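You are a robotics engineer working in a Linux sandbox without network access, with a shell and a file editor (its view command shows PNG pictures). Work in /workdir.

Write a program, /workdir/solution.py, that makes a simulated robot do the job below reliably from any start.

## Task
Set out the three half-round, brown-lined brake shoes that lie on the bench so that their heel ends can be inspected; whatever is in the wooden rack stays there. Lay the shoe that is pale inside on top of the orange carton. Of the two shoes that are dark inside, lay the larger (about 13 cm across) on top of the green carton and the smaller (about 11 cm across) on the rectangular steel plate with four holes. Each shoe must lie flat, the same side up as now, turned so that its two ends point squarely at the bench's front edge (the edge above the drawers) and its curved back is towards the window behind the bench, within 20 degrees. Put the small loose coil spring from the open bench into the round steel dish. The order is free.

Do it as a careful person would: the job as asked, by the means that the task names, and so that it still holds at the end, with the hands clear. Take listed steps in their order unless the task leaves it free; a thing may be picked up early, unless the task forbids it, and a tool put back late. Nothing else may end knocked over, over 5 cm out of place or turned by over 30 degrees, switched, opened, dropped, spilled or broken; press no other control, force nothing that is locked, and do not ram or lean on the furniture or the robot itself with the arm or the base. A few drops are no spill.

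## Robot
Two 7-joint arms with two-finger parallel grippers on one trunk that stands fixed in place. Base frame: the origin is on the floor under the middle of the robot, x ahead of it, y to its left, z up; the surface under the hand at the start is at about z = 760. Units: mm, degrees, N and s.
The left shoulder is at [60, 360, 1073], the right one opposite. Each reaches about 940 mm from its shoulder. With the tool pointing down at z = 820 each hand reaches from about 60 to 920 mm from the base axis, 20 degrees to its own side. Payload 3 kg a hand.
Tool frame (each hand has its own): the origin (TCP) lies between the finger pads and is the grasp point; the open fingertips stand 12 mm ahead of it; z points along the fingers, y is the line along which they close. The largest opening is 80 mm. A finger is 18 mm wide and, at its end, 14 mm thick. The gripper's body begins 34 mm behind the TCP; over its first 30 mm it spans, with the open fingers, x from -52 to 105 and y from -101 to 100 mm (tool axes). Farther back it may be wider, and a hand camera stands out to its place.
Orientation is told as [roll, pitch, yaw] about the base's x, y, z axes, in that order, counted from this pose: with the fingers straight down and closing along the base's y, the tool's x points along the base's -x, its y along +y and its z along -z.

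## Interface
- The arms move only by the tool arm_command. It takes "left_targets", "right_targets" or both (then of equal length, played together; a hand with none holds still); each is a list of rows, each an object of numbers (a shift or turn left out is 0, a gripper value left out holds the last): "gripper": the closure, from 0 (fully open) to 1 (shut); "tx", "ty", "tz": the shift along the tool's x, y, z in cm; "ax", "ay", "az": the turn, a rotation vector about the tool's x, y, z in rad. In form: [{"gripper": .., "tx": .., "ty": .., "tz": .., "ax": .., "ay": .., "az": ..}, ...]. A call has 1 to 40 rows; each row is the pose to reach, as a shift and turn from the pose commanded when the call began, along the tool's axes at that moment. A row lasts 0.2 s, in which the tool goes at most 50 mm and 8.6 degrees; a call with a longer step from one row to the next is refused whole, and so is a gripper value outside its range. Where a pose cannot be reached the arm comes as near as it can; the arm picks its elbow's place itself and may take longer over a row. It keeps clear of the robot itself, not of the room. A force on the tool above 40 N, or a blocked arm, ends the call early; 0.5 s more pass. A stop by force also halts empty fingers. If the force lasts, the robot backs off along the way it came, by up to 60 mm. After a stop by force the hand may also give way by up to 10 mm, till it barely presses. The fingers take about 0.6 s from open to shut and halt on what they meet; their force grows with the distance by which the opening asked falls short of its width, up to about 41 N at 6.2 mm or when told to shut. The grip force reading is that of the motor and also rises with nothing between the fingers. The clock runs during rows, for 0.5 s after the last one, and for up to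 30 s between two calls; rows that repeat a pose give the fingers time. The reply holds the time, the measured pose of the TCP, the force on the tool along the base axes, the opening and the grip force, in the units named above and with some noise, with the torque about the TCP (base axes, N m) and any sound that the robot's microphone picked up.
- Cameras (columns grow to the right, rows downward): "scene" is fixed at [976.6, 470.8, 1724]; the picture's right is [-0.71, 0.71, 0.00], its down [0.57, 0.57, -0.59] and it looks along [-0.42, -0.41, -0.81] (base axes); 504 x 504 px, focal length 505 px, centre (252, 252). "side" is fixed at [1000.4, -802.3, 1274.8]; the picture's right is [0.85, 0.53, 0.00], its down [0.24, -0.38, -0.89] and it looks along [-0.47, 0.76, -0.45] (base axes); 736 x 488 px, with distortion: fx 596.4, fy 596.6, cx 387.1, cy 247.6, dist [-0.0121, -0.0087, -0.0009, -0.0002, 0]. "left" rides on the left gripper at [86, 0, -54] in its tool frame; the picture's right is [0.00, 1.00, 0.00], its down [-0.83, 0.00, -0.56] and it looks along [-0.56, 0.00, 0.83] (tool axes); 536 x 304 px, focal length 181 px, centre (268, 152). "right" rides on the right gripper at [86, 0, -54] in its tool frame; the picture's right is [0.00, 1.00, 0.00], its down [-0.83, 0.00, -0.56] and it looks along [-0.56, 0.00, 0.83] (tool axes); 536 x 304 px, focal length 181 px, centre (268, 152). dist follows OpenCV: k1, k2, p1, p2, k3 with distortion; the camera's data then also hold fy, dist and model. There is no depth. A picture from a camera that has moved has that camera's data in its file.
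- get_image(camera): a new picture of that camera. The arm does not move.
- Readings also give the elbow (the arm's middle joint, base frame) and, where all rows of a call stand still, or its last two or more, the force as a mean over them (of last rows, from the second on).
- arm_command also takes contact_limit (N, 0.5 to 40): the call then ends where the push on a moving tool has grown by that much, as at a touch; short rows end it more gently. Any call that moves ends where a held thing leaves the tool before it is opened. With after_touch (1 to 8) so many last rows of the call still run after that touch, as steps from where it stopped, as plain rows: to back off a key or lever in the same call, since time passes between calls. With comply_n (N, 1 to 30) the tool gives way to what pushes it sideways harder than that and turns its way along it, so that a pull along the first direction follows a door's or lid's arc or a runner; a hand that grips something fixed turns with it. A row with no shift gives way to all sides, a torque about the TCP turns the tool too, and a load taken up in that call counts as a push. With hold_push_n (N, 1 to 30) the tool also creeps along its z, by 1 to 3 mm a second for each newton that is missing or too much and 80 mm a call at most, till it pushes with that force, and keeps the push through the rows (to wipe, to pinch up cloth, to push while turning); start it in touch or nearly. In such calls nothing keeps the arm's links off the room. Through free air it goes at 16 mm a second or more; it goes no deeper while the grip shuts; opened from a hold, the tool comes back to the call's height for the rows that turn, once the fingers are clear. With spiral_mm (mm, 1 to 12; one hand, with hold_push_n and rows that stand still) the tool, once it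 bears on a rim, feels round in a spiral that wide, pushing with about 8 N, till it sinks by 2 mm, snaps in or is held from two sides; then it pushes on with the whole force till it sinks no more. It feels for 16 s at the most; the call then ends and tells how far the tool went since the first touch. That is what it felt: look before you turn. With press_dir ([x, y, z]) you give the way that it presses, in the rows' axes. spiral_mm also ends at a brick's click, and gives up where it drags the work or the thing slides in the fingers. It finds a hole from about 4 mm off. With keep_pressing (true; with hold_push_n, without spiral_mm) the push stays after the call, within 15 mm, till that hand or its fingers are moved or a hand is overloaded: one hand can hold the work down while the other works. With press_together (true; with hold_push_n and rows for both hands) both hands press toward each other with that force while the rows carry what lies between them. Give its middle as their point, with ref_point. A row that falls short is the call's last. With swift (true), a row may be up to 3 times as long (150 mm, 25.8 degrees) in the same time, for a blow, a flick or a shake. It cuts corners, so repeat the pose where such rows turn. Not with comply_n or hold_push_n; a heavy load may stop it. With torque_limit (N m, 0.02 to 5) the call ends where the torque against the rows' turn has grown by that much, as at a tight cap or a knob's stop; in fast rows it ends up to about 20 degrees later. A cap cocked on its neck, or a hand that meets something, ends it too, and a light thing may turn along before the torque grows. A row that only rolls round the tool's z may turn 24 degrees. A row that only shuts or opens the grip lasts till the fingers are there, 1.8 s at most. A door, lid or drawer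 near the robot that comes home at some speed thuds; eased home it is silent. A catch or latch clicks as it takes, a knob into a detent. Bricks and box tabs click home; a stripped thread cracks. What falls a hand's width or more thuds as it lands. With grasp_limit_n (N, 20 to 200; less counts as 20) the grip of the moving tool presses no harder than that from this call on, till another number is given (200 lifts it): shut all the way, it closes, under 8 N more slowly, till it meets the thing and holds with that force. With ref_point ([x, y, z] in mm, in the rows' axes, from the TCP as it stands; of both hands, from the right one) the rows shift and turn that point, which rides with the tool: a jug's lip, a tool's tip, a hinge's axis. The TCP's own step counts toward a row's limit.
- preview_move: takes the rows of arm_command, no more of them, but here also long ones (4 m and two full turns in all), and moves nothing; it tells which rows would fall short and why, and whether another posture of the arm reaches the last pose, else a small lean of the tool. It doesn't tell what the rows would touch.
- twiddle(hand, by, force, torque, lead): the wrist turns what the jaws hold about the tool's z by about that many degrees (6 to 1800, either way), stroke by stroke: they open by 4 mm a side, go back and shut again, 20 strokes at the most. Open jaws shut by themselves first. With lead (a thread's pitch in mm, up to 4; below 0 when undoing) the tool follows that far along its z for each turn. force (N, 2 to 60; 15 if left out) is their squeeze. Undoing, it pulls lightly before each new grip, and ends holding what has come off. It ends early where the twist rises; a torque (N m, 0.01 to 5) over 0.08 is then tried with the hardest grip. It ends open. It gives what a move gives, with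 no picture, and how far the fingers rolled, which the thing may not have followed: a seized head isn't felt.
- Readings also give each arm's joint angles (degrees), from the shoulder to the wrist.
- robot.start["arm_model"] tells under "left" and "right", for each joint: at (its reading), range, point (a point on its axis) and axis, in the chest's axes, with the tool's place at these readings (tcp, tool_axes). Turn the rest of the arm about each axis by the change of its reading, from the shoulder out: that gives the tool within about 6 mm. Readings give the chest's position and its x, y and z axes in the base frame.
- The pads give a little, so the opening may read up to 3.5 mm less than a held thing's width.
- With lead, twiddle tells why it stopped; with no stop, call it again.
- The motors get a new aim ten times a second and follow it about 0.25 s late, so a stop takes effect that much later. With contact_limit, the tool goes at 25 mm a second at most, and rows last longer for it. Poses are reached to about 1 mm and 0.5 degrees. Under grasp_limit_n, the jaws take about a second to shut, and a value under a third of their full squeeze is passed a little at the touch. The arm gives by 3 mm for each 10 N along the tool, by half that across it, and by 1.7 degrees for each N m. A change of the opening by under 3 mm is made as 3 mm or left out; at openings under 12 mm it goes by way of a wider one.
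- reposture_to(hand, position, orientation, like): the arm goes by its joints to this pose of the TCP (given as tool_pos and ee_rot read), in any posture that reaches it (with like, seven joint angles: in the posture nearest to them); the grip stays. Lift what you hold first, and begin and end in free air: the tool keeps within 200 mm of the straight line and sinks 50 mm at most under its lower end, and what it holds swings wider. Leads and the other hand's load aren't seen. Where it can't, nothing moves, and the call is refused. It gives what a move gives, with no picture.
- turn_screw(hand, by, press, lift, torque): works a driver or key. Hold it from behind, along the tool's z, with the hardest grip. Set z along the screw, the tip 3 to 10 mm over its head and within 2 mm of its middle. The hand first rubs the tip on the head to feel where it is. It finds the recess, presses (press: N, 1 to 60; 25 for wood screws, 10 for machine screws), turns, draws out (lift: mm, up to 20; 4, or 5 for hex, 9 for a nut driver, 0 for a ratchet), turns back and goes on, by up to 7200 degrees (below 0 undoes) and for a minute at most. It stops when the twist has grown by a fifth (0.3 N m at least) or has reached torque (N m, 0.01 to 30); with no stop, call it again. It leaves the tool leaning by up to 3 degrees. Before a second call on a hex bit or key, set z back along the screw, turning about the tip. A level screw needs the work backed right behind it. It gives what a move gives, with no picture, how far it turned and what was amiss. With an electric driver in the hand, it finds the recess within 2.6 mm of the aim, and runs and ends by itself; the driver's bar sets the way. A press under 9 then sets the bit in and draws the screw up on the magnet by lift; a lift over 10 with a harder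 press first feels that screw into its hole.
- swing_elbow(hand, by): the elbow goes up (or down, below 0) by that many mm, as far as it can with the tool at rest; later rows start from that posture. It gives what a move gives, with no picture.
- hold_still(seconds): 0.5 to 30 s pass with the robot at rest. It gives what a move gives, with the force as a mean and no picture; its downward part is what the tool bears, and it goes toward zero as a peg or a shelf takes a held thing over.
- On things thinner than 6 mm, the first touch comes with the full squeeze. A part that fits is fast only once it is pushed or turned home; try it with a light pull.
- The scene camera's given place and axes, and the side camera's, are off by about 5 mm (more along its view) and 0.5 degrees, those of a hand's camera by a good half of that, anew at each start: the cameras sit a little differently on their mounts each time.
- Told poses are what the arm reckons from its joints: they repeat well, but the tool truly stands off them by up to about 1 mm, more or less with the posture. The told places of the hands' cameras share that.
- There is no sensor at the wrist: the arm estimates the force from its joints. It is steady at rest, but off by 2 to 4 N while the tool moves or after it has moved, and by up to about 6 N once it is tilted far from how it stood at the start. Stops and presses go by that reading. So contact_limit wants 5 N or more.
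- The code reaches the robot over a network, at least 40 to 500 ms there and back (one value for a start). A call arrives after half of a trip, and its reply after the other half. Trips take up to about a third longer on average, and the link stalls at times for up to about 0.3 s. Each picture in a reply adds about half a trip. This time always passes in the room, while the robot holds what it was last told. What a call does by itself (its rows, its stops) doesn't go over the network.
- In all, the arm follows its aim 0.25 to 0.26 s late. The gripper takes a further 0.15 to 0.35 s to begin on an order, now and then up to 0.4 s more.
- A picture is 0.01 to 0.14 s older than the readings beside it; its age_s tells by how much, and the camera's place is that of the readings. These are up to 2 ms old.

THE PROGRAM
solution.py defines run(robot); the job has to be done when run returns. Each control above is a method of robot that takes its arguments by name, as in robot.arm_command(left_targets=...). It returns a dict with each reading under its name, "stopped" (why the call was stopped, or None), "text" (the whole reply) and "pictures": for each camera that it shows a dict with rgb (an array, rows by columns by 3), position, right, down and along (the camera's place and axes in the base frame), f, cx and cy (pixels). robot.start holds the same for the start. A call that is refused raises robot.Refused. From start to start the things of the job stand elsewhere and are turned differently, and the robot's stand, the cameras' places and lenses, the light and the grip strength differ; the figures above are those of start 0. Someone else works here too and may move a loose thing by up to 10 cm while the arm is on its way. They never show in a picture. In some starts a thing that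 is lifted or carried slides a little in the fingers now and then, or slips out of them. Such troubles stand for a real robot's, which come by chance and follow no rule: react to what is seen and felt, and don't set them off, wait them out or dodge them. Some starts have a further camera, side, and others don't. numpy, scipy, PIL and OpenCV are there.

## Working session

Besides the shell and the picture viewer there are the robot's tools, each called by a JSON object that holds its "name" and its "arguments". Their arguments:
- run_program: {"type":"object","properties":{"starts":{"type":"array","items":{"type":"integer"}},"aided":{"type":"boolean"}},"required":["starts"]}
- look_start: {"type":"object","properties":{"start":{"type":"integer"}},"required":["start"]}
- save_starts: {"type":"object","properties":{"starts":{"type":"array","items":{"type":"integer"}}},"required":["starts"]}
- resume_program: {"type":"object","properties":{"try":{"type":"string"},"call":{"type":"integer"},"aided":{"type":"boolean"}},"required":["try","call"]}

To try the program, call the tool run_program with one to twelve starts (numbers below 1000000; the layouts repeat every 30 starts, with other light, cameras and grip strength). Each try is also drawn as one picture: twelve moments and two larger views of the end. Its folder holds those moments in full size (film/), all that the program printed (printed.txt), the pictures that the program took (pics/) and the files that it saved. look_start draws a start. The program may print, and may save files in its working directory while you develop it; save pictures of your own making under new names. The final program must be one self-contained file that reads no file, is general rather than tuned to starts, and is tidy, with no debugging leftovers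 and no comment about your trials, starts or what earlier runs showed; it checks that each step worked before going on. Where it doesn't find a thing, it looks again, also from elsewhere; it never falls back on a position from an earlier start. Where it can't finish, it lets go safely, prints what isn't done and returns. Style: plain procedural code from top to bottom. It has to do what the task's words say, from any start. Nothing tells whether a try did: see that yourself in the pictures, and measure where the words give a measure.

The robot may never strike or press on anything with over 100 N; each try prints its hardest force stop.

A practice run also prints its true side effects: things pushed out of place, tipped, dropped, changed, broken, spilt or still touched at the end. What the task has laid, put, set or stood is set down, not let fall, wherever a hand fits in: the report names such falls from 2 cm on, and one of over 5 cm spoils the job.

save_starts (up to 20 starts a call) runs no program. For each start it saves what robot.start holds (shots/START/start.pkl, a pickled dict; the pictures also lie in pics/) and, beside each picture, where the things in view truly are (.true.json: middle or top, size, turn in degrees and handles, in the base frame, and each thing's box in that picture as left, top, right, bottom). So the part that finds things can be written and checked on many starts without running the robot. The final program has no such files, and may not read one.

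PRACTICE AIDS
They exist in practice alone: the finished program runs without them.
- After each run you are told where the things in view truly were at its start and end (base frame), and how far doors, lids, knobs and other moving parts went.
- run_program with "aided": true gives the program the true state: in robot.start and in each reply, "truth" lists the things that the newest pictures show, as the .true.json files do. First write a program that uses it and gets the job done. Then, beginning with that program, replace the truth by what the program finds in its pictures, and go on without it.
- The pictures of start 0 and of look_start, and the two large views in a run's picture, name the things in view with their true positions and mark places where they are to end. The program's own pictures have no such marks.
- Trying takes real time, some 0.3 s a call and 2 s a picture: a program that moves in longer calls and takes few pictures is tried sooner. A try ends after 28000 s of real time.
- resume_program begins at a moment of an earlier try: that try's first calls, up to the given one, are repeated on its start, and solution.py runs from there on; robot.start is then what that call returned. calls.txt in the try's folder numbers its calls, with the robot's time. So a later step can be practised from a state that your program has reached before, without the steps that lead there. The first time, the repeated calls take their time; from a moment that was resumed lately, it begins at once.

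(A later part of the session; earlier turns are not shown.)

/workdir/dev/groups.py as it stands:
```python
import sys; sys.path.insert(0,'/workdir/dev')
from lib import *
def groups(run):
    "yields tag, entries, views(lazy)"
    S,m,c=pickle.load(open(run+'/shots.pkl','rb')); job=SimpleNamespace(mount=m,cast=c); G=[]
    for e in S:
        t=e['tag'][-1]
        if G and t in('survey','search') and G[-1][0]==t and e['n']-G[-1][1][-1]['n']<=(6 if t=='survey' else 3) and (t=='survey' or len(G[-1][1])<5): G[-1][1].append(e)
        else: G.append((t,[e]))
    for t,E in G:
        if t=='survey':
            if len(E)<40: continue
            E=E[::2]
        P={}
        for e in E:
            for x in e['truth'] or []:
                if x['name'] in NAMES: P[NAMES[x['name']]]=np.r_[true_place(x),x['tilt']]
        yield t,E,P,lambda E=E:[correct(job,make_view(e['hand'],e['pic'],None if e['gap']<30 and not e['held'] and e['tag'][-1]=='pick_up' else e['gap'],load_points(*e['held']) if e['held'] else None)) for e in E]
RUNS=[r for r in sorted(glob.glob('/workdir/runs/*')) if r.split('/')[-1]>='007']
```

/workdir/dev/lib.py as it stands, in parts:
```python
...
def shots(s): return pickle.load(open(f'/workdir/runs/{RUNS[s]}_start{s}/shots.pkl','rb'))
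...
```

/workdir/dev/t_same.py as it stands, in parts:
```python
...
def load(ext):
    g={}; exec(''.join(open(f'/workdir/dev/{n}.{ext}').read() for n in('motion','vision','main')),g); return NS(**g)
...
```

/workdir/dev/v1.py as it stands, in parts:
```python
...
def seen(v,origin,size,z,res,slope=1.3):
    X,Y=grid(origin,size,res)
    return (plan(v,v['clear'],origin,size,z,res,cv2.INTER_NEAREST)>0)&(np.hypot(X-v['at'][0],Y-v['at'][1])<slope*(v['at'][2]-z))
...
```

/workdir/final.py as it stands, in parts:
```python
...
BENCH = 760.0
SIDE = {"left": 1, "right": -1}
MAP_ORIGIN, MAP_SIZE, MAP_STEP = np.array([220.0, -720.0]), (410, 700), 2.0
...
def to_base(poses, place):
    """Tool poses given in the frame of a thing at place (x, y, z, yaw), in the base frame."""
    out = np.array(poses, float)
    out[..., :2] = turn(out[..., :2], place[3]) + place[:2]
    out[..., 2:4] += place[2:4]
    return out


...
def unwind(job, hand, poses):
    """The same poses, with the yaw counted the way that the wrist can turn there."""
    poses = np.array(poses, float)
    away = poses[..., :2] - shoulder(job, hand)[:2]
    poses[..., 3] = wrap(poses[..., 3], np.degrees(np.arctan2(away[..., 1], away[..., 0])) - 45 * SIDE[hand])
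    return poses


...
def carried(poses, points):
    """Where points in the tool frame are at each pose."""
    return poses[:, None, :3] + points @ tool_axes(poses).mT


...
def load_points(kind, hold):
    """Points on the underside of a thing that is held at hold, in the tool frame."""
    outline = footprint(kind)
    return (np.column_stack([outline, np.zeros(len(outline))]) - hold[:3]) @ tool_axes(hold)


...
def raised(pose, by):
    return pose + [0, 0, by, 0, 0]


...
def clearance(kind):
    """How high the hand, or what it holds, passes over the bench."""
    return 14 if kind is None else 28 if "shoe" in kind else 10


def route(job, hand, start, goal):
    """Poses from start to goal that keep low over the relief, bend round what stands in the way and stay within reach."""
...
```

{"name": "run_program", "arguments": {"starts": [85,86,88,90,93,97,100,103,106,109]}}

```text
start 85: the program ran to its end; ended at 314 s after 202 calls; force stops 0; side effects: none; picture: runs/016_start85/film.png
truly, at the start (base frame, mm): large aluminium brake shoe middle [590.0, 198.0, 772.0], turned 22.0 degrees; brake shoes carton middle [522.0, -338.0, 795.0], turned -16.0 degrees; oily iron brake shoe middle [570.0, -127.0, 772.0], turned 12.0 degrees; piston kit carton middle [752.0, -431.0, 805.0], turned -31.0 degrees; small iron brake shoe middle [576.0, 405.0, 772.0], turned -13.0 degrees; sump plate middle [847.0, 150.0, 764.0], turned -14.0 degrees; clutch spring middle [595.0, 33.0, 777.0], turned 14.0 degrees; steel parts dish middle [770.0, 290.0, 773.0], turned -90.0 degrees; short black screwdriver middle [869.0, 414.0, 771.0], turned 21.0 degrees; dark oily rag middle [786.0, 497.0, 770.0], its own corners [[749.0, 543.0, 769.0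], [762.0, 454.0, 760.0], [871.0, 444.0, 760.0], [851.0, 538.0, 760.0]], 56% lying open; piston middle [790.0, 30.0, 782.0], turned -90.0 degrees; long red screwdriver middle [1015.0, 452.0, 770.0], turned 41.0 degrees; thrust plate middle [750.0, -190.0, 763.0], turned -90.0 degrees; drive sprocket middle [770.0, -70.0, 764.0], turned -90.0 degrees
truly, at the end (base frame, mm): large aluminium brake shoe middle [519.0, -339.0, 842.0], turned -89.0 degrees; brake shoes carton middle [522.0, -338.0, 795.0], turned -16.0 degrees; oily iron brake shoe middle [748.0, -432.0, 862.0], turned -90.0 degrees; piston kit carton middle [752.0, -431.0, 805.0], turned -31.0 degrees; small iron brake shoe middle [848.0, 148.0, 780.0], turned -90.0 degrees; sump plate middle [847.0, 150.0, 764.0], turned -14.0 degrees; clutch spring middle [770.0, 290.0, 781.0], turned 13.0 degrees; steel parts dish middle [770.0, 290.0, 773.0], turned -90.0 degrees
truly, parts that move: degreaser spray bottle trigger turns from 0 (shut) to 20 (open) degrees: -0 at the start, -0 to -0 on the way, -0 at the end; carton flap turns from 0 (shut) to 150 (open) degrees: -0 at the start, -0 to -0 on the way, -0 at the end

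start 86: the program ran to its end; ended at 309 s after 202 calls; force stops 0; side effects: none; picture: runs/016_start86/film.png
truly, at the start (base frame, mm): large aluminium brake shoe middle [553.0, 68.0, 772.0], turned 55.0 degrees; brake shoes carton middle [528.0, -245.0, 795.0], turned -116.0 degrees; oily iron brake shoe middle [588.0, -90.0, 772.0], turned -169.0 degrees; piston kit carton middle [766.0, -350.0, 805.0], turned -120.0 degrees; small iron brake shoe middle [562.0, 345.0, 772.0], turned -158.0 degrees; sump plate middle [697.0, 84.0, 764.0], turned 1.0 degrees; clutch spring middle [554.0, 227.0, 777.0], turned -113.0 degrees; steel parts dish middle [799.0, 213.0, 773.0], turned 102.0 degrees; thrust plate middle [750.0, -190.0, 763.0], turned -90.0 degrees; short black screwdriver middle [869.0, 414.0, 771.0], turned 21.0 degrees; drive sprocket middle [770.0, -70.0, 764.0], turned -90.0 degrees; dark oily rag middle [786.0, 497.0, 770.0], its own corners [[749.0, 543.0, 769.0], [762.0, 454.0, 760.0], [871.0, 444.0, 760.0], [851.0, 538.0, 760.0]], 56% lying open; piston middle [790.0, 30.0, 782.0], turned -90.0 degrees
truly, at the end (base frame, mm): large aluminium brake shoe middle [526.0, -249.0, 842.0], turned -93.0 degrees; brake shoes carton middle [528.0, -245.0, 795.0], turned -116.0 degrees; oily iron brake shoe middle [764.0, -352.0, 862.0], turned -90.0 degrees; piston kit carton middle [766.0, -350.0, 805.0], turned -120.0 degrees; small iron brake shoe middle [694.0, 81.0, 780.0], turned -93.0 degrees; sump plate middle [697.0, 84.0, 764.0], turned 1.0 degrees; clutch spring middle [799.0, 214.0, 781.0], turned -113.0 degrees; steel parts dish middle [799.0, 213.0, 773.0], turned 102.0 degrees
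truly, parts that move: degreaser spray bottle trigger turns from 0 (shut) to 20 (open) degrees: -0 at the start, -0 to -0 on the way, -0 at the end; carton flap turns from 0 (shut) to 150 (open) degrees: -0 at the start, -0 to -0 on the way, -0 at the end; right cupboard door turns from 0 (shut) to 100 (open) degrees: 0 at the start, 0 to 0 on the way, 0 at the end; top drawer slides from 0 (shut) to 340 (open) mm: 0 at the start, 0 to 0 on the way, 0 at the end

start 88: the program ran to its end; ended at 449 s after 276 calls; force stops 0; side effects: none; picture: runs/016_start88/film.png
truly, at the start (base frame, mm): large aluminium brake shoe middle [563.0, 91.0, 772.0], turned -107.0 degrees; brake shoes carton middle [632.0, -274.0, 795.0], turned 8.0 degrees; oily iron brake shoe middle [609.0, -71.0, 772.0], turned 82.0 degrees; piston kit carton middle [653.0, -494.0, 805.0], turned 139.0 degrees; small iron brake shoe middle [575.0, 386.0, 772.0], turned 53.0 degrees; sump plate middle [690.0, 143.0, 764.0], turned -49.0 degrees; clutch spring middle [584.0, 258.0, 777.0], turned -133.0 degrees; steel parts dish middle [905.0, 217.0, 773.0], turned -169.0 degrees; thrust plate middle [750.0, -190.0, 763.0], turned -90.0 degrees; drive sprocket middle [770.0, -70.0, 764.0], turned -90.0 degrees; piston middle [790.0, 30.0, 782.0], turned -90.0 degrees; grease tin middle [940.0, -310.0, 780.0], turned -90.0 degrees
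truly, at the end (base frame, mm): large aluminium brake shoe middle [628.0, -273.0, 842.0], turned -88.0 degrees; brake shoes carton middle [632.0, -274.0, 795.0], turned 8.0 degrees; oily iron brake shoe middle [653.0, -496.0, 862.0], turned -91.0 degrees; piston kit carton middle [653.0, -494.0, 805.0], turned 139.0 degrees; small iron brake shoe middle [687.0, 141.0, 780.0], turned -92.0 degrees; sump plate middle [690.0, 143.0, 764.0], turned -49.0 degrees; clutch spring middle [904.0, 216.0, 774.0], turned -89.0 degrees; steel parts dish middle [905.0, 217.0, 773.0], turned -169.0 degrees
truly, parts that move: degreaser spray bottle trigger turns from 0 (shut) to 20 (open) degrees: -0 at the start, -0 to -0 on the way, -0 at the end; carton flap turns from 0 (shut) to 150 (open) degrees: -0 at the start, -0 to -0 on the way, -0 at the end; right cupboard door turns from 0 (shut) to 100 (open) degrees: 0 at the start, 0 to 0 on the way, 0 at the end; top drawer slides from 0 (shut) to 340 (open) mm: 0 at the start, 0 to 0 on the way, 0 at the end

start 90: the program ran to its end; ended at 334 s after 199 calls; force stops 0; side effects: none; picture: runs/016_start90/film.png
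truly, at the start (base frame, mm): large aluminium brake shoe middle [533.0, 230.0, 772.0], turned 119.0 degrees; brake shoes carton middle [478.0, -219.0, 795.0], turned 117.0 degrees; oily iron brake shoe middle [525.0, -7.0, 772.0], turned -71.0 degrees; piston kit carton middle [652.0, -413.0, 805.0], turned 110.0 degrees; small iron brake shoe middle [536.0, 469.0, 772.0], turned -69.0 degrees; sump plate middle [909.0, 167.0, 764.0], turned -178.0 degrees; clutch spring middle [663.0, 74.0, 777.0], turned 171.0 degrees; steel parts dish middle [720.0, 290.0, 773.0], turned -90.0 degrees; thrust plate middle [700.0, -190.0, 763.0], turned -90.0 degrees; drive sprocket middle [720.0, -70.0, 764.0], turned -90.0 degrees; piston middle [740.0, 30.0, 782.0], turned -90.0 degrees; short black screwdriver middle [819.0, 414.0, 771.0], turned 21.0 degrees; dark oily rag middle [736.0, 497.0, 770.0], its own corners [[699.0, 543.0, 769.0], [712.0, 454.0, 760.0], [821.0, 444.0, 760.0], [801.0, 538.0, 760.0]], 56% lying open
truly, at the end (base frame, mm): large aluminium brake shoe middle [475.0, -219.0, 842.0], turned -89.0 degrees; brake shoes carton middle [478.0, -219.0, 795.0], turned 117.0 degrees; oily iron brake shoe middle [650.0, -410.0, 862.0], turned -90.0 degrees; piston kit carton middle [652.0, -413.0, 805.0], turned 110.0 degrees; small iron brake shoe middle [900.0, 168.0, 780.0], turned -96.0 degrees; sump plate middle [909.0, 167.0, 764.0], turned -178.0 degrees; clutch spring middle [721.0, 289.0, 781.0], turned 172.0 degrees; steel parts dish middle [720.0, 290.0, 773.0], turned -90.0 degrees; alternator pulley middle [397.0, 866.0, 878.0], turned to -0.0 degrees (shut 0.0, open 360.0); alternator middle [408.0, 870.0, 812.0], turned -68.0 degrees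; dark oily rag middle [736.0, 497.0, 770.0], its own corners [[699.0, 543.0, 769.0], [712.0, 454.0, 760.0], [821.0, 444.0, 760.0], [801.0, 538.0, 760.0]], 56% lying open
truly, parts that move: alternator pulley turns from 0 (shut) to 360 (open) degrees: -0 at the start, -0 to -0 on the way, -0 at the end; degreaser spray bottle trigger turns from 0 (shut) to 20 (open) degrees: -0 at the start, -0 to -0 on the way, -0 at the end; carton flap turns from 0 (shut) to 150 (open) degrees: -0 at the start, -0 to -0 on the way, -0 at the end

start 93: the program ran to its end; ended at 330 s after 200 calls; force stops 0; side effects: none; picture: runs/016_start93/film.png
truly, at the start (base frame, mm): large aluminium brake shoe middle [612.0, 131.0, 772.0], turned 27.0 degrees; brake shoes carton middle [577.0, -432.0, 795.0], turned 96.0 degrees; oily iron brake shoe middle [640.0, -18.0, 772.0], turned 83.0 degrees; piston kit carton middle [682.0, -239.0, 805.0], turned 1.0 degrees; small iron brake shoe middle [644.0, 396.0, 772.0], turned 35.0 degrees; sump plate middle [773.0, 125.0, 764.0], turned -16.0 degrees; clutch spring middle [644.0, 319.0, 777.0], turned -73.0 degrees; steel parts dish middle [820.0, 290.0, 773.0], turned -90.0 degrees; thrust plate middle [800.0, -190.0, 763.0], turned -90.0 degrees; drive sprocket middle [820.0, -70.0, 764.0], turned -90.0 degrees; piston middle [840.0, 30.0, 782.0], turned -90.0 degrees; grease tin middle [990.0, -310.0, 780.0], turned -90.0 degrees
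truly, at the end (base frame, mm): large aluminium brake shoe middle [576.0, -432.0, 842.0], turned -90.0 degrees; brake shoes carton middle [577.0, -432.0, 795.0], turned 96.0 degrees; oily iron brake shoe middle [682.0, -241.0, 862.0], turned -89.0 degrees; piston kit carton middle [682.0, -239.0, 805.0], turned 1.0 degrees; small iron brake shoe middle [771.0, 123.0, 780.0], turned -93.0 degrees; sump plate middle [773.0, 125.0, 764.0], turned -16.0 degrees; clutch spring middle [818.0, 291.0, 781.0], turned -75.0 degrees; steel parts dish middle [820.0, 290.0, 773.0], turned -90.0 degrees
truly, parts that move: degreaser spray bottle trigger turns from 0 (shut) to 20 (open) degrees: -0 at the start, -0 to -0 on the way, -0 at the end; carton flap turns from 0 (shut) to 150 (open) degrees: -0 at the start, -0 to -0 on the way, -0 at the end; right cupboard door turns from 0 (shut) to 100 (open) degrees: 0 at the start, 0 to 0 on the way, 0 at the end; top drawer slides from 0 (shut) to 340 (open) mm: 0 at the start, 0 to 0 on the way, 0 at the end

start 97: the program ran to its end; ended at 495 s after 262 calls; force stops 0; side effects: none; picture: runs/016_start97/film.png
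truly, at the start (base frame, mm): large aluminium brake shoe middle [626.0, 209.0, 772.0], turned -141.0 degrees; brake shoes carton middle [533.0, -376.0, 795.0], turned 148.0 degrees; oily iron brake shoe middle [608.0, 65.0, 772.0], turned -50.0 degrees; piston kit carton middle [818.0, -320.0, 805.0], turned 95.0 degrees; small iron brake shoe middle [591.0, 434.0, 772.0], turned 110.0 degrees; sump plate middle [814.0, 184.0, 764.0], turned 31.0 degrees; clutch spring middle [471.0, 375.0, 777.0], turned -9.0 degrees; steel parts dish middle [779.0, 335.0, 773.0], turned 85.0 degrees; thrust plate middle [750.0, -140.0, 763.0], turned -90.0 degrees; drive sprocket middle [770.0, -20.0, 764.0], turned -90.0 degrees; piston middle [790.0, 80.0, 782.0], turned -90.0 degrees
truly, at the end (base frame, mm): large aluminium brake shoe middle [533.0, -378.0, 842.0], turned -89.0 degrees; brake shoes carton middle [533.0, -376.0, 795.0], turned 148.0 degrees; oily iron brake shoe middle [816.0, -319.0, 862.0], turned -87.0 degrees; piston kit carton middle [818.0, -320.0, 805.0], turned 95.0 degrees; small iron brake shoe middle [810.0, 185.0, 780.0], turned -89.0 degrees; sump plate middle [814.0, 184.0, 764.0], turned 31.0 degrees; clutch spring middle [780.0, 334.0, 781.0], turned 2.0 degrees; steel parts dish middle [779.0, 335.0, 773.0], turned 85.0 degrees; alternator pulley middle [447.0, 916.0, 878.0], turned to -0.0 degrees (shut 0.0, open 360.0)
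truly, parts that move: alternator pulley turns from 0 (shut) to 360 (open) degrees: -0 at the start, -0 to -0 on the way, -0 at the end; degreaser spray bottle trigger turns from 0 (shut) to 20 (open) degrees: -0 at the start, -0 to -0 on the way, -0 at the end; carton flap turns from 0 (shut) to 150 (open) degrees: -0 at the start, -0 to -0 on the way, -0 at the end

start 100: the program ran to its end; ended at 306 s after 198 calls; force stops 0; side effects: none; picture: runs/016_start100/film.png
truly, at the start (base frame, mm): large aluminium brake shoe middle [637.0, 231.0, 772.0], turned 89.0 degrees; brake shoes carton middle [605.0, -429.0, 795.0], turned 93.0 degrees; oily iron brake shoe middle [657.0, -19.0, 772.0], turned 172.0 degrees; piston kit carton middle [816.0, -543.0, 805.0], turned 112.0 degrees; small iron brake shoe middle [623.0, 364.0, 772.0], turned 118.0 degrees; sump plate middle [809.0, 147.0, 764.0], turned 2.0 degrees; clutch spring middle [787.0, 46.0, 777.0], turned 94.0 degrees; steel parts dish middle [820.0, 290.0, 773.0], turned -90.0 degrees; thrust plate middle [800.0, -190.0, 763.0], turned -90.0 degrees; short black screwdriver middle [919.0, 414.0, 771.0], turned 21.0 degrees; drive sprocket middle [820.0, -70.0, 764.0], turned -90.0 degrees; dark oily rag middle [836.0, 497.0, 770.0], its own corners [[799.0, 543.0, 769.0], [812.0, 454.0, 760.0], [921.0, 444.0, 760.0], [901.0, 538.0, 760.0]], 56% lying open; piston middle [840.0, 30.0, 782.0], turned -90.0 degrees
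truly, at the end (base frame, mm): large aluminium brake shoe middle [601.0, -434.0, 842.0], turned -95.0 degrees; brake shoes carton middle [605.0, -429.0, 795.0], turned 93.0 degrees; oily iron brake shoe middle [811.0, -544.0, 862.0], turned -89.0 degrees; piston kit carton middle [816.0, -543.0, 805.0], turned 112.0 degrees; small iron brake shoe middle [807.0, 148.0, 780.0], turned -89.0 degrees; sump plate middle [809.0, 147.0, 764.0], turned 2.0 degrees; clutch spring middle [820.0, 290.0, 781.0], turned 93.0 degrees; steel parts dish middle [820.0, 290.0, 773.0], turned -90.0 degrees; alternator pulley middle [497.0, 866.0, 878.0], turned to -0.0 degrees (shut 0.0, open 360.0); alternator middle [508.0, 870.0, 812.0], turned -68.0 degrees
truly, parts that move: alternator pulley turns from 0 (shut) to 360 (open) degrees: -0 at the start, -0 to -0 on the way, -0 at the end; degreaser spray bottle trigger turns from 0 (shut) to 20 (open) degrees: -0 at the start, -0 to -0 on the way, -0 at the end; carton flap turns from 0 (shut) to 150 (open) degrees: -0 at the start, -0 to -0 on the way, -0 at the end

start 103: the program ran to its end; ended at 320 s after 220 calls; force stops 0; side effects: none; picture: runs/016_start103/film.png
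truly, at the start (base frame, mm): large aluminium brake shoe middle [595.0, 218.0, 772.0], turned -180.0 degrees; brake shoes carton middle [525.0, -275.0, 795.0], turned -112.0 degrees; oily iron brake shoe middle [607.0, -85.0, 772.0], turned -178.0 degrees; piston kit carton middle [745.0, -353.0, 805.0], turned 150.0 degrees; small iron brake shoe middle [615.0, 337.0, 772.0], turned -180.0 degrees; sump plate middle [625.0, 125.0, 764.0], turned -94.0 degrees; clutch spring middle [885.0, 328.0, 777.0], turned -76.0 degrees; steel parts dish middle [625.0, 446.0, 773.0], turned -173.0 degrees; thrust plate middle [750.0, -140.0, 763.0], turned -90.0 degrees; drive sprocket middle [770.0, -20.0, 764.0], turned -90.0 degrees; piston middle [790.0, 80.0, 782.0], turned -90.0 degrees; grease tin middle [940.0, -260.0, 780.0], turned -90.0 degrees
truly, at the end (base frame, mm): large aluminium brake shoe middle [522.0, -276.0, 842.0], turned -90.0 degrees; brake shoes carton middle [525.0, -275.0, 795.0], turned -112.0 degrees; oily iron brake shoe middle [742.0, -358.0, 862.0], turned -86.0 degrees; piston kit carton middle [745.0, -353.0, 805.0], turned 150.0 degrees; small iron brake shoe middle [623.0, 124.0, 780.0], turned -89.0 degrees; sump plate middle [625.0, 125.0, 764.0], turned -94.0 degrees; clutch spring middle [623.0, 444.0, 781.0], turned 67.0 degrees; steel parts dish middle [625.0, 446.0, 773.0], turned -173.0 degrees; alternator pulley middle [447.0, 916.0, 878.0], turned to -0.0 degrees (shut 0.0, open 360.0)
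truly, parts that move: alternator pulley turns from 0 (shut) to 360 (open) degrees: -0 at the start, -0 to -0 on the way, -0 at the end; degreaser spray bottle trigger turns from 0 (shut) to 20 (open) degrees: -0 at the start, -0 to -0 on the way, -0 at the end; carton flap turns from 0 (shut) to 150 (open) degrees: -0 at the start, -0 to -0 on the way, -0 at the end; top drawer slides from 0 (shut) to 340 (open) mm: 0 at the start, 0 to 0 on the way, 0 at the end

start 106: the program ran to its end; ended at 352 s after 236 calls; force stops 0; side effects: none; picture: runs/016_start106/film.png
truly, at the start (base frame, mm): large aluminium brake shoe middle [517.0, 236.0, 772.0], turned 73.0 degrees; brake shoes carton middle [501.0, -360.0, 795.0], turned -64.0 degrees; oily iron brake shoe middle [547.0, 17.0, 772.0], turned 129.0 degrees; piston kit carton middle [696.0, -338.0, 805.0], turned 128.0 degrees; small iron brake shoe middle [533.0, 387.0, 772.0], turned 121.0 degrees; sump plate middle [864.0, 282.0, 764.0], turned -97.0 degrees; clutch spring middle [806.0, 181.0, 777.0], turned 52.0 degrees; steel parts dish middle [677.0, 276.0, 773.0], turned 144.0 degrees; short black screwdriver middle [819.0, 464.0, 771.0], turned 21.0 degrees; thrust plate middle [700.0, -140.0, 763.0], turned -90.0 degrees; dark oily rag middle [736.0, 547.0, 770.0], its own corners [[699.0, 593.0, 769.0], [712.0, 504.0, 760.0], [821.0, 494.0, 760.0], [801.0, 588.0, 760.0]], 56% lying open; piston middle [740.0, 80.0, 782.0], turned -90.0 degrees; drive sprocket middle [720.0, -20.0, 764.0], turned -90.0 degrees; long red screwdriver middle [965.0, 502.0, 770.0], turned 41.0 degrees; dowel sleeve middle [918.0, 143.0, 764.0], turned -42.0 degrees
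truly, at the end (base frame, mm): large aluminium brake shoe middle [497.0, -362.0, 842.0], turned -89.0 degrees; brake shoes carton middle [501.0, -360.0, 795.0], turned -64.0 degrees; oily iron brake shoe middle [691.0, -338.0, 862.0], turned -90.0 degrees; piston kit carton middle [696.0, -338.0, 805.0], turned 128.0 degrees; small iron brake shoe middle [858.0, 281.0, 780.0], turned -84.0 degrees; sump plate middle [864.0, 282.0, 764.0], turned -97.0 degrees; clutch spring middle [676.0, 276.0, 781.0], turned 51.0 degrees; steel parts dish middle [677.0, 276.0, 773.0], turned 144.0 degrees; dark oily rag middle [736.0, 547.0, 770.0], its own corners [[699.0, 593.0, 769.0], [712.0, 504.0, 760.0], [821.0, 494.0, 760.0], [801.0, 588.0, 760.0]], 56% lying open; alternator pulley middle [397.0, 916.0, 878.0], turned to -0.0 degrees (shut 0.0, open 360.0)
truly, parts that move: alternator pulley turns from 0 (shut) to 360 (open) degrees: -0 at the start, -0 to -0 on the way, -0 at the end; degreaser spray bottle trigger turns from 0 (shut) to 20 (open) degrees: -0 at the start, -0 to -0 on the way, -0 at the end; carton flap turns from 0 (shut) to 150 (open) degrees: -0 at the start, -0 to -0 on the way, -0 at the end

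start 109: the program ran to its end; ended at 313 s after 201 calls; force stops 0; side effects: none; picture: runs/016_start109/film.png
truly, at the start (base frame, mm): large aluminium brake shoe middle [688.0, 127.0, 772.0], turned -41.0 degrees; brake shoes carton middle [596.0, -413.0, 795.0], turned 146.0 degrees; oily iron brake shoe middle [638.0, -64.0, 772.0], turned -148.0 degrees; piston kit carton middle [867.0, -348.0, 805.0], turned -47.0 degrees; small iron brake shoe middle [653.0, 280.0, 772.0], turned 14.0 degrees; sump plate middle [889.0, 158.0, 764.0], turned 102.0 degrees; clutch spring middle [546.0, 266.0, 777.0], turned -38.0 degrees; steel parts dish middle [820.0, 290.0, 773.0], turned -90.0 degrees; thrust plate middle [800.0, -190.0, 763.0], turned -90.0 degrees; dark oily rag middle [836.0, 497.0, 770.0], its own corners [[799.0, 543.0, 769.0], [812.0, 454.0, 760.0], [921.0, 444.0, 760.0], [901.0, 538.0, 760.0]], 56% lying open; short black screwdriver middle [919.0, 414.0, 771.0], turned 21.0 degrees
truly, at the end (base frame, mm): large aluminium brake shoe middle [594.0, -412.0, 842.0], turned -88.0 degrees; brake shoes carton middle [596.0, -413.0, 795.0], turned 146.0 degrees; oily iron brake shoe middle [863.0, -347.0, 862.0], turned -89.0 degrees; piston kit carton middle [867.0, -348.0, 805.0], turned -47.0 degrees; small iron brake shoe middle [886.0, 159.0, 780.0], turned -88.0 degrees; sump plate middle [889.0, 158.0, 764.0], turned 102.0 degrees; clutch spring middle [819.0, 291.0, 781.0], turned -39.0 degrees; steel parts dish middle [820.0, 290.0, 773.0], turned -90.0 degrees; alternator middle [508.0, 870.0, 812.0], turned -68.0 degrees
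truly, parts that move: degreaser spray bottle trigger turns from 0 (shut) to 20 (open) degrees: -0 at the start, -0 to -0 on the way, -0 at the end; carton flap turns from 0 (shut) to 150 (open) degrees: -0 at the start, -0 to -0 on the way, -0 at the end; right cupboard door turns from 0 (shut) to 100 (open) degrees: 0 at the start, 0 to 0 on the way, 0 at the end
```

```bash
cd /workdir/runs && cat 016_start*/printed.txt | wc -c; python3 - <<'E'
import cv2,glob,json,os,numpy as np
rows=[]
for s in (85,86,90,93,100,109): print(s,len(glob.glob(f'016_start{s}/pics/*_[lr]*.png')),end='; ')
for s in (88,97,103,106):
    F=sorted(glob.glob(f'016_start{s}/pics/*_[lr]*.png'),key=lambda f:int(os.path.basename(f).split('_')[0]))[60:]
    ims=[]
    for f in F:
        im=cv2.resize(cv2.imread(f)[:,60:476],(158,116),interpolation=cv2.INTER_AREA); cv2.putText(im,f"{s}:{os.path.basename(f).split('_')[0]}",(2,12),0,.42,(0,255,255),1); ims.append(im)
    ims+=[0*ims[0]]*(-len(ims)%12)
    rows.append(np.vstack([np.hstack(ims[i:i+12]) for i in range(0,len(ims),12)])); print(s,len(F),end='; ')
cv2.imwrite('/tmp/a.png',np.vstack(rows))
E
```

```text
0
85 83; 86 83; 90 83; 93 83; 100 83; 109 83; 88 53; 97 46; 103 31; 106 38; 
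```

View /tmp/a.png

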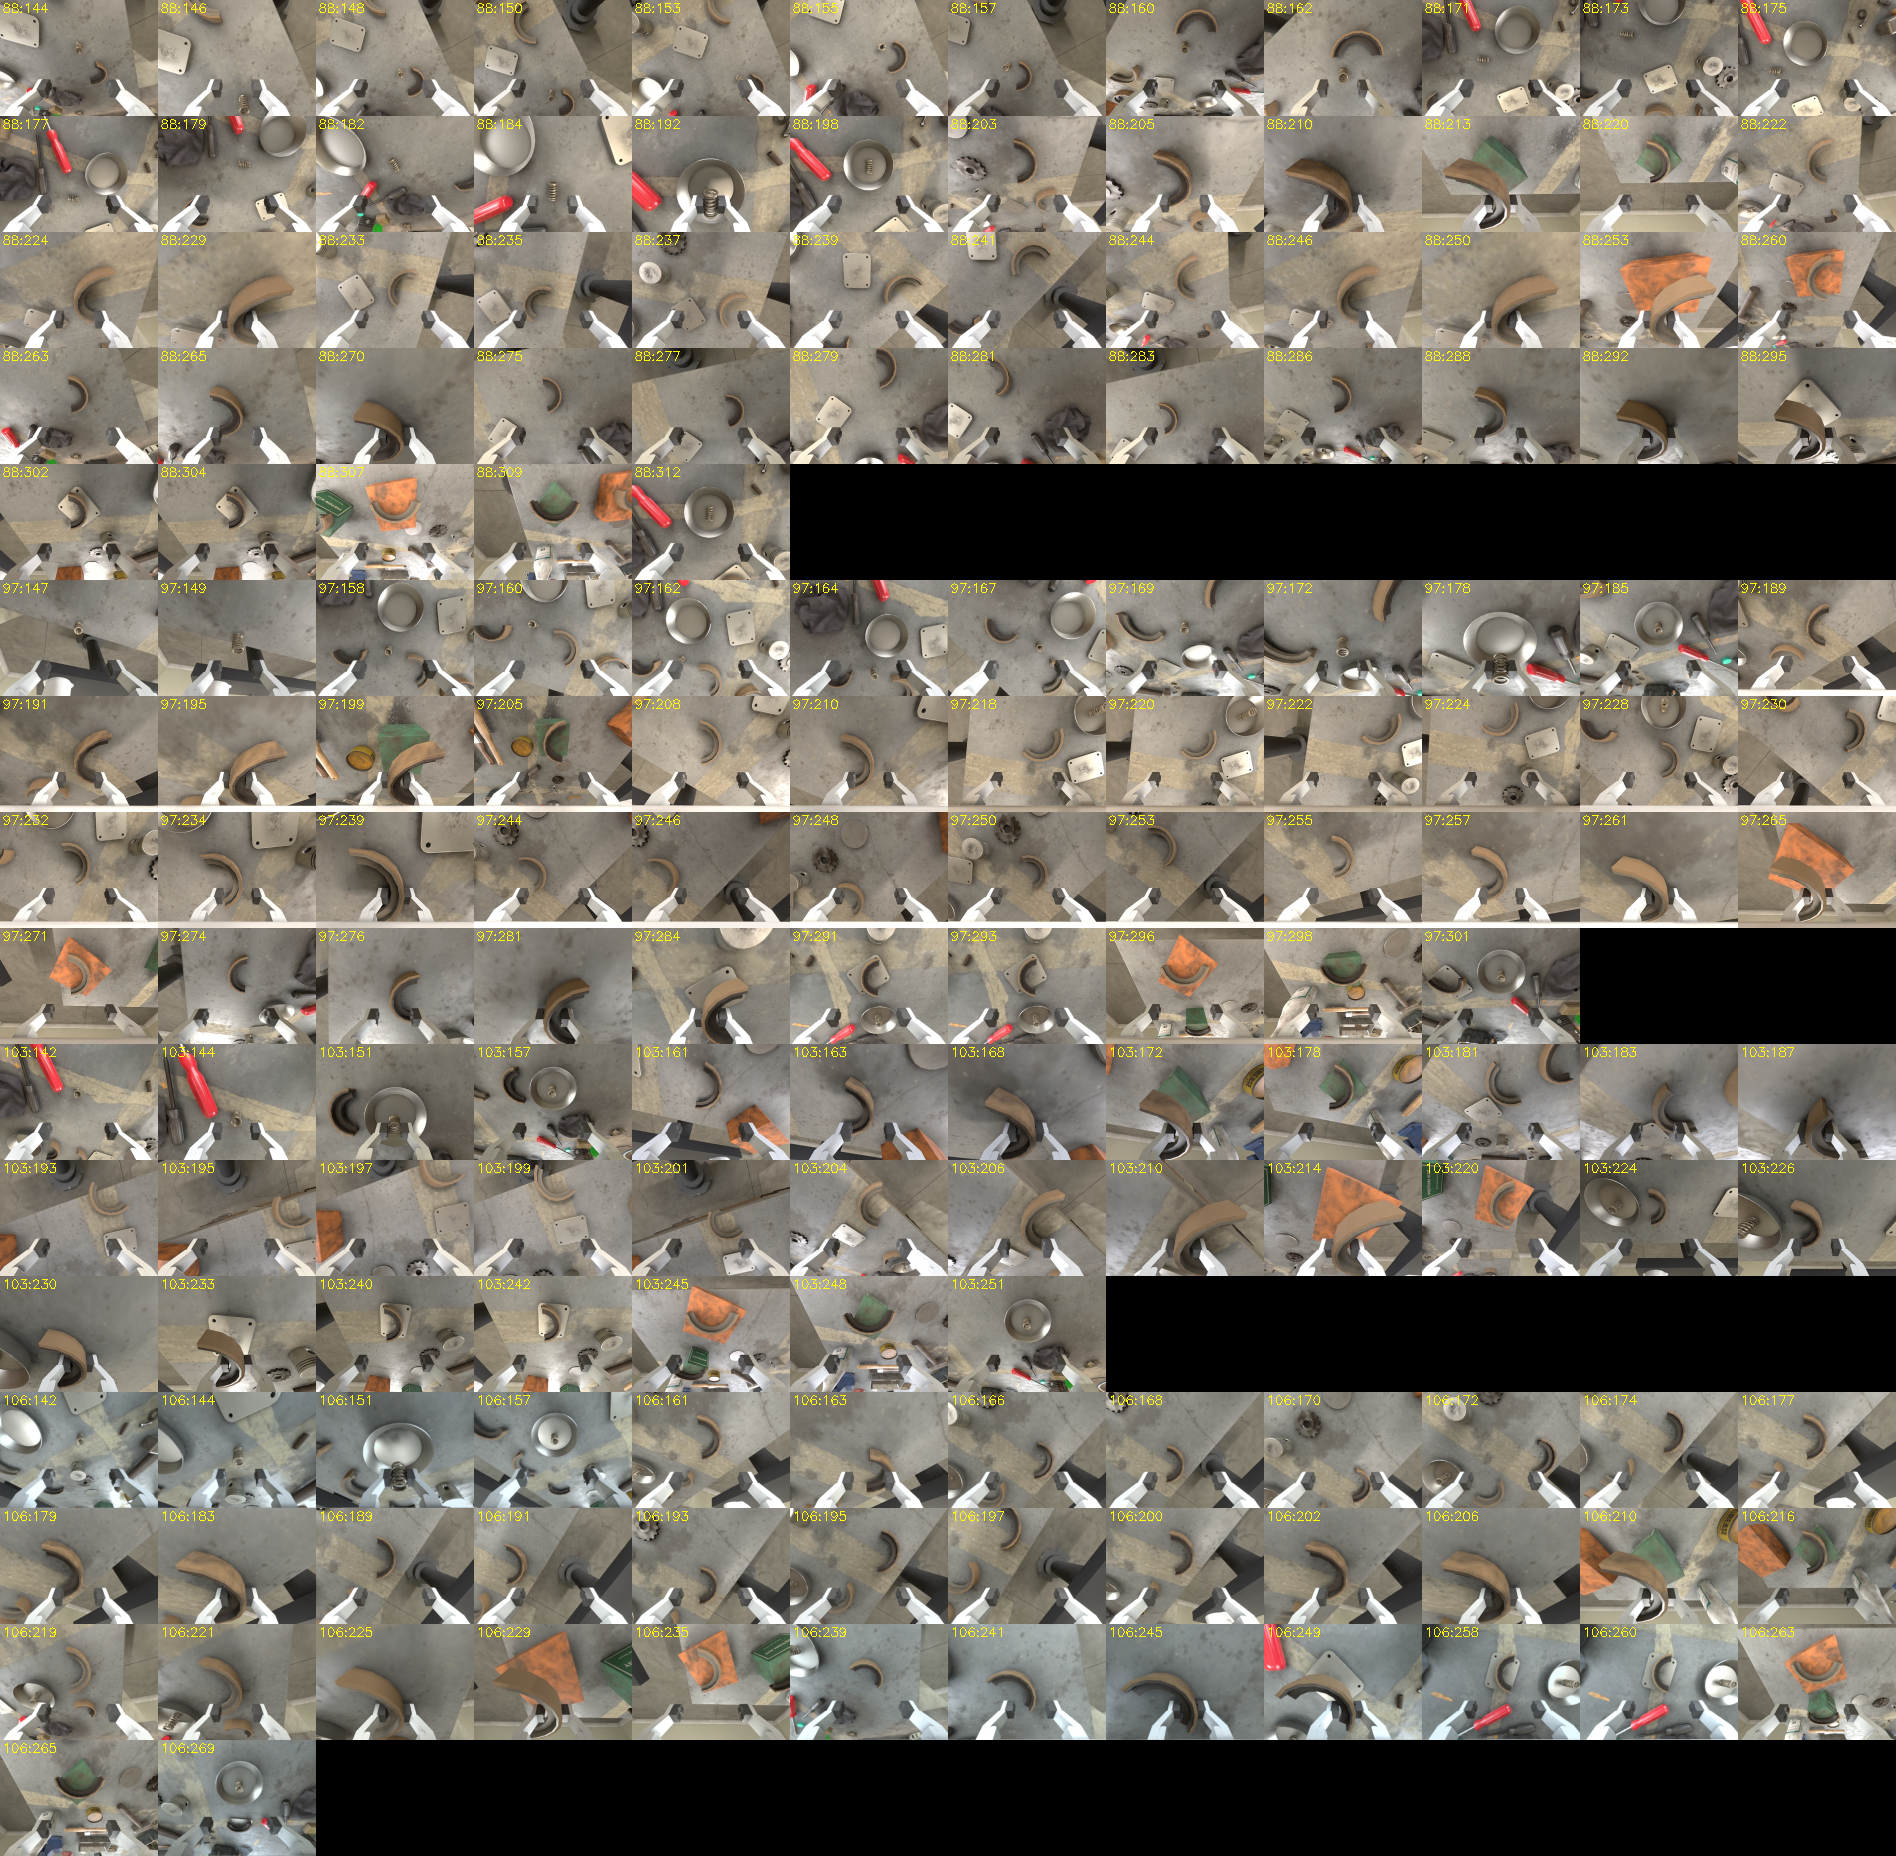

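```bash
cd /workdir/runs && python3 - <<'E'
import cv2,glob,numpy as np,json
g=lambda s,n:glob.glob(f'016_start{s}/pics/{n}_*.png')[0]
cv2.imwrite('/tmp/v.png',np.vstack([np.hstack([cv2.imread(g(s,n))[:,70:470] for n in ns]) for s,ns in((97,(208,210,218)),(103,(181,199,201)))]))
for s,n in((97,208),(97,210),(97,218),(103,187),(103,193)): print(s,n,json.load(open(g(s,n)[:-4]+'.json'))['position'])
E
awk '$1>=176 && $1<=192' 016_start97/calls.txt | tr '\n' ';'
```

```text
97 208 [664.0, 238.7, 953.2]
97 210 [699.5, 242.4, 886.5]
97 218 [627.9, 218.4, 960.4]
103 187 [495.3, 258.9, 830.0]
103 193 [472.9, 33.9, 980.5]
176 312.1 s arm_command;177 312.6 s get_image;178 314.5 s arm_command;179 316.5 s arm_command;180 317.7 s arm_command;181 319.2 s arm_command;182 334.2 s arm_command;183 335.7 s arm_command;184 336.1 s get_image;185 338.3 s arm_command;186 338.7 s get_image;187 340.5 s arm_command;188 340.9 s get_image;189 342.7 s arm_command;190 343.1 s get_image;191 353.6 s arm_command;192 355.3 s arm_command;
```

View /tmp/v.png

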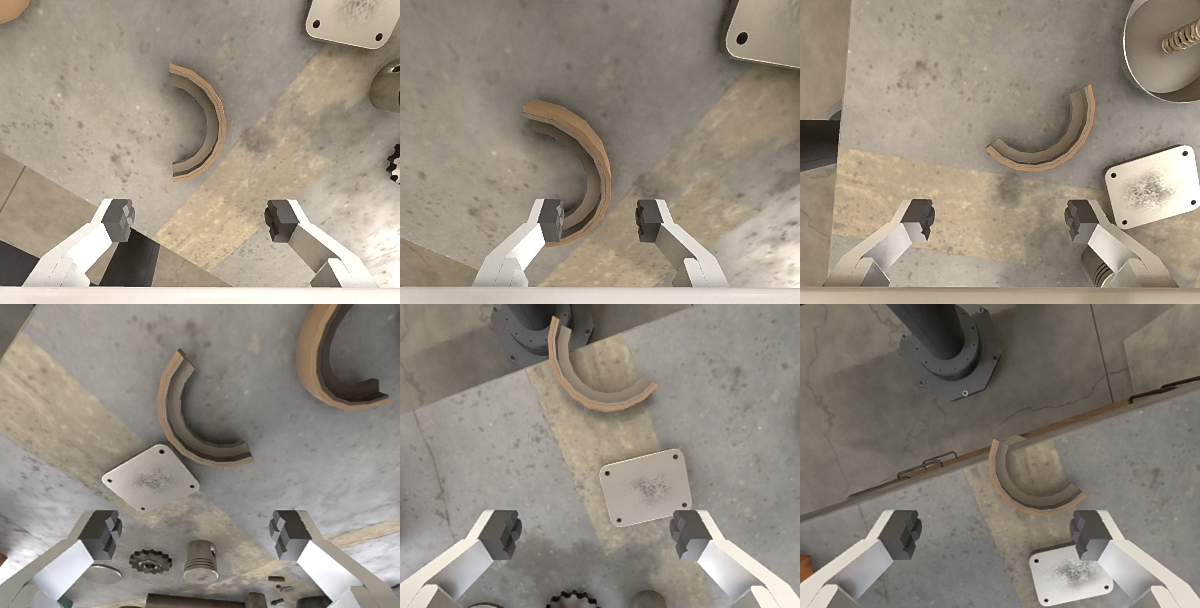

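```bash
cd /workdir/dev && cat > t_edge.py <<'E'
from groups import *
import re
st=pickle.load(open('/workdir/shots/18/start.pkl','rb'))
model={h:{k:np.array(v,float) for k,v in st['arm_model'][h].items()} for h in SIDE}
if not os.path.exists('/tmp/carries.pkl'):
    C=[]
    for run in [r for r in RUNS if r.split('/')[-1][:3] in('011','012')]:
        S,_,_=pickle.load(open(run+'/shots.pkl','rb')); M=dict(np.load(run+'/map.npz')); seen=set()
        for e in S:
            if e['tag'][-1]=='carry' and e['held'] and e['held'][0] not in seen:
                seen.add(e['held'][0]); C.append((run.split('start')[-1],M,e['hand'],e['held'],e['places'],e['tool']))
    pickle.dump(C,open('/tmp/carries.pkl','wb'))
out=[]
for s,M,hand,held,places,(pos,ax) in pickle.load(open('/tmp/carries.pkl','rb')):
    kind,hold=held; top=M['bare']|(M['clutter']>0); rows=np.flatnonzero(top.any(1)); front=MAP_ORIGIN[0]+MAP_STEP*np.median(top[rows].argmax(1))
    job=SimpleNamespace(model=model,chest=np.array(st['chest position']),clutter=M['clutter'].astype(np.float32),bare=M['bare'],places=places,held={hand:held},reply={hand+'_finger_gap':21},front=front)
    a=unwind(job,hand,raised(to_base(hold,places[kind]),clearance(kind))); b=unwind(job,hand,np.r_[pos,np.degrees(np.arctan2(-ax[0,1],ax[1,1])),hold[4]])
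    path=route(job,hand,a,b); w=carried(path,load_points(kind,hold)); c=w.mean(1); d=c[:,0]-front
    out.append((round(d.min()),round(min(d[0],d[-1])),round((d<35).mean(),2),round((w[:,:,2].min(1)-BENCH).mean()),s,kind[:6]))
out.sort(); print(len(out),'least, at ends, share<35, mean height'); print(*[' '.join(map(str,o)) for o in out[:14]],sep=' | '); print('mean height',np.mean([o[3] for o in out]))
E
python3 t_edge.py
```

```text
95 least, at ends, share<35, mean height
23 23 0.06 25 37 spring | 25 25 0.06 38 34 spring | 30 30 0.03 32 44 spring | 35 149 0.02 75 68 large  | 36 149 0.0 75 38 large  | 41 41 0.0 34 45 spring | 43 162 0.0 52 38 pale s | 46 75 0.0 58 33 pale s | 47 47 0.0 29 49 spring | 48 48 0.0 27 31 spring | 49 124 0.0 51 36 large  | 51 66 0.0 67 48 large  | 54 73 0.0 65 43 pale s | 60 60 0.0 51 35 pale s
mean height 52.463157894736845
```

```bash
cd /workdir && cmp solution.py runs/016_start109/solution.py && echo same && grep -c -i 'truth\|open(\|pickle\|debug\|start [0-9]' solution.py; grep -n '#' solution.py
```

```text
same
0
38:# Geometry and the arms
125:# The chart of the bench
215:# Choosing grasps
309:# Moving
413:# Views, and finding things in them
594:# Calibration and stereo
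704:# Looking
876:# The job
```

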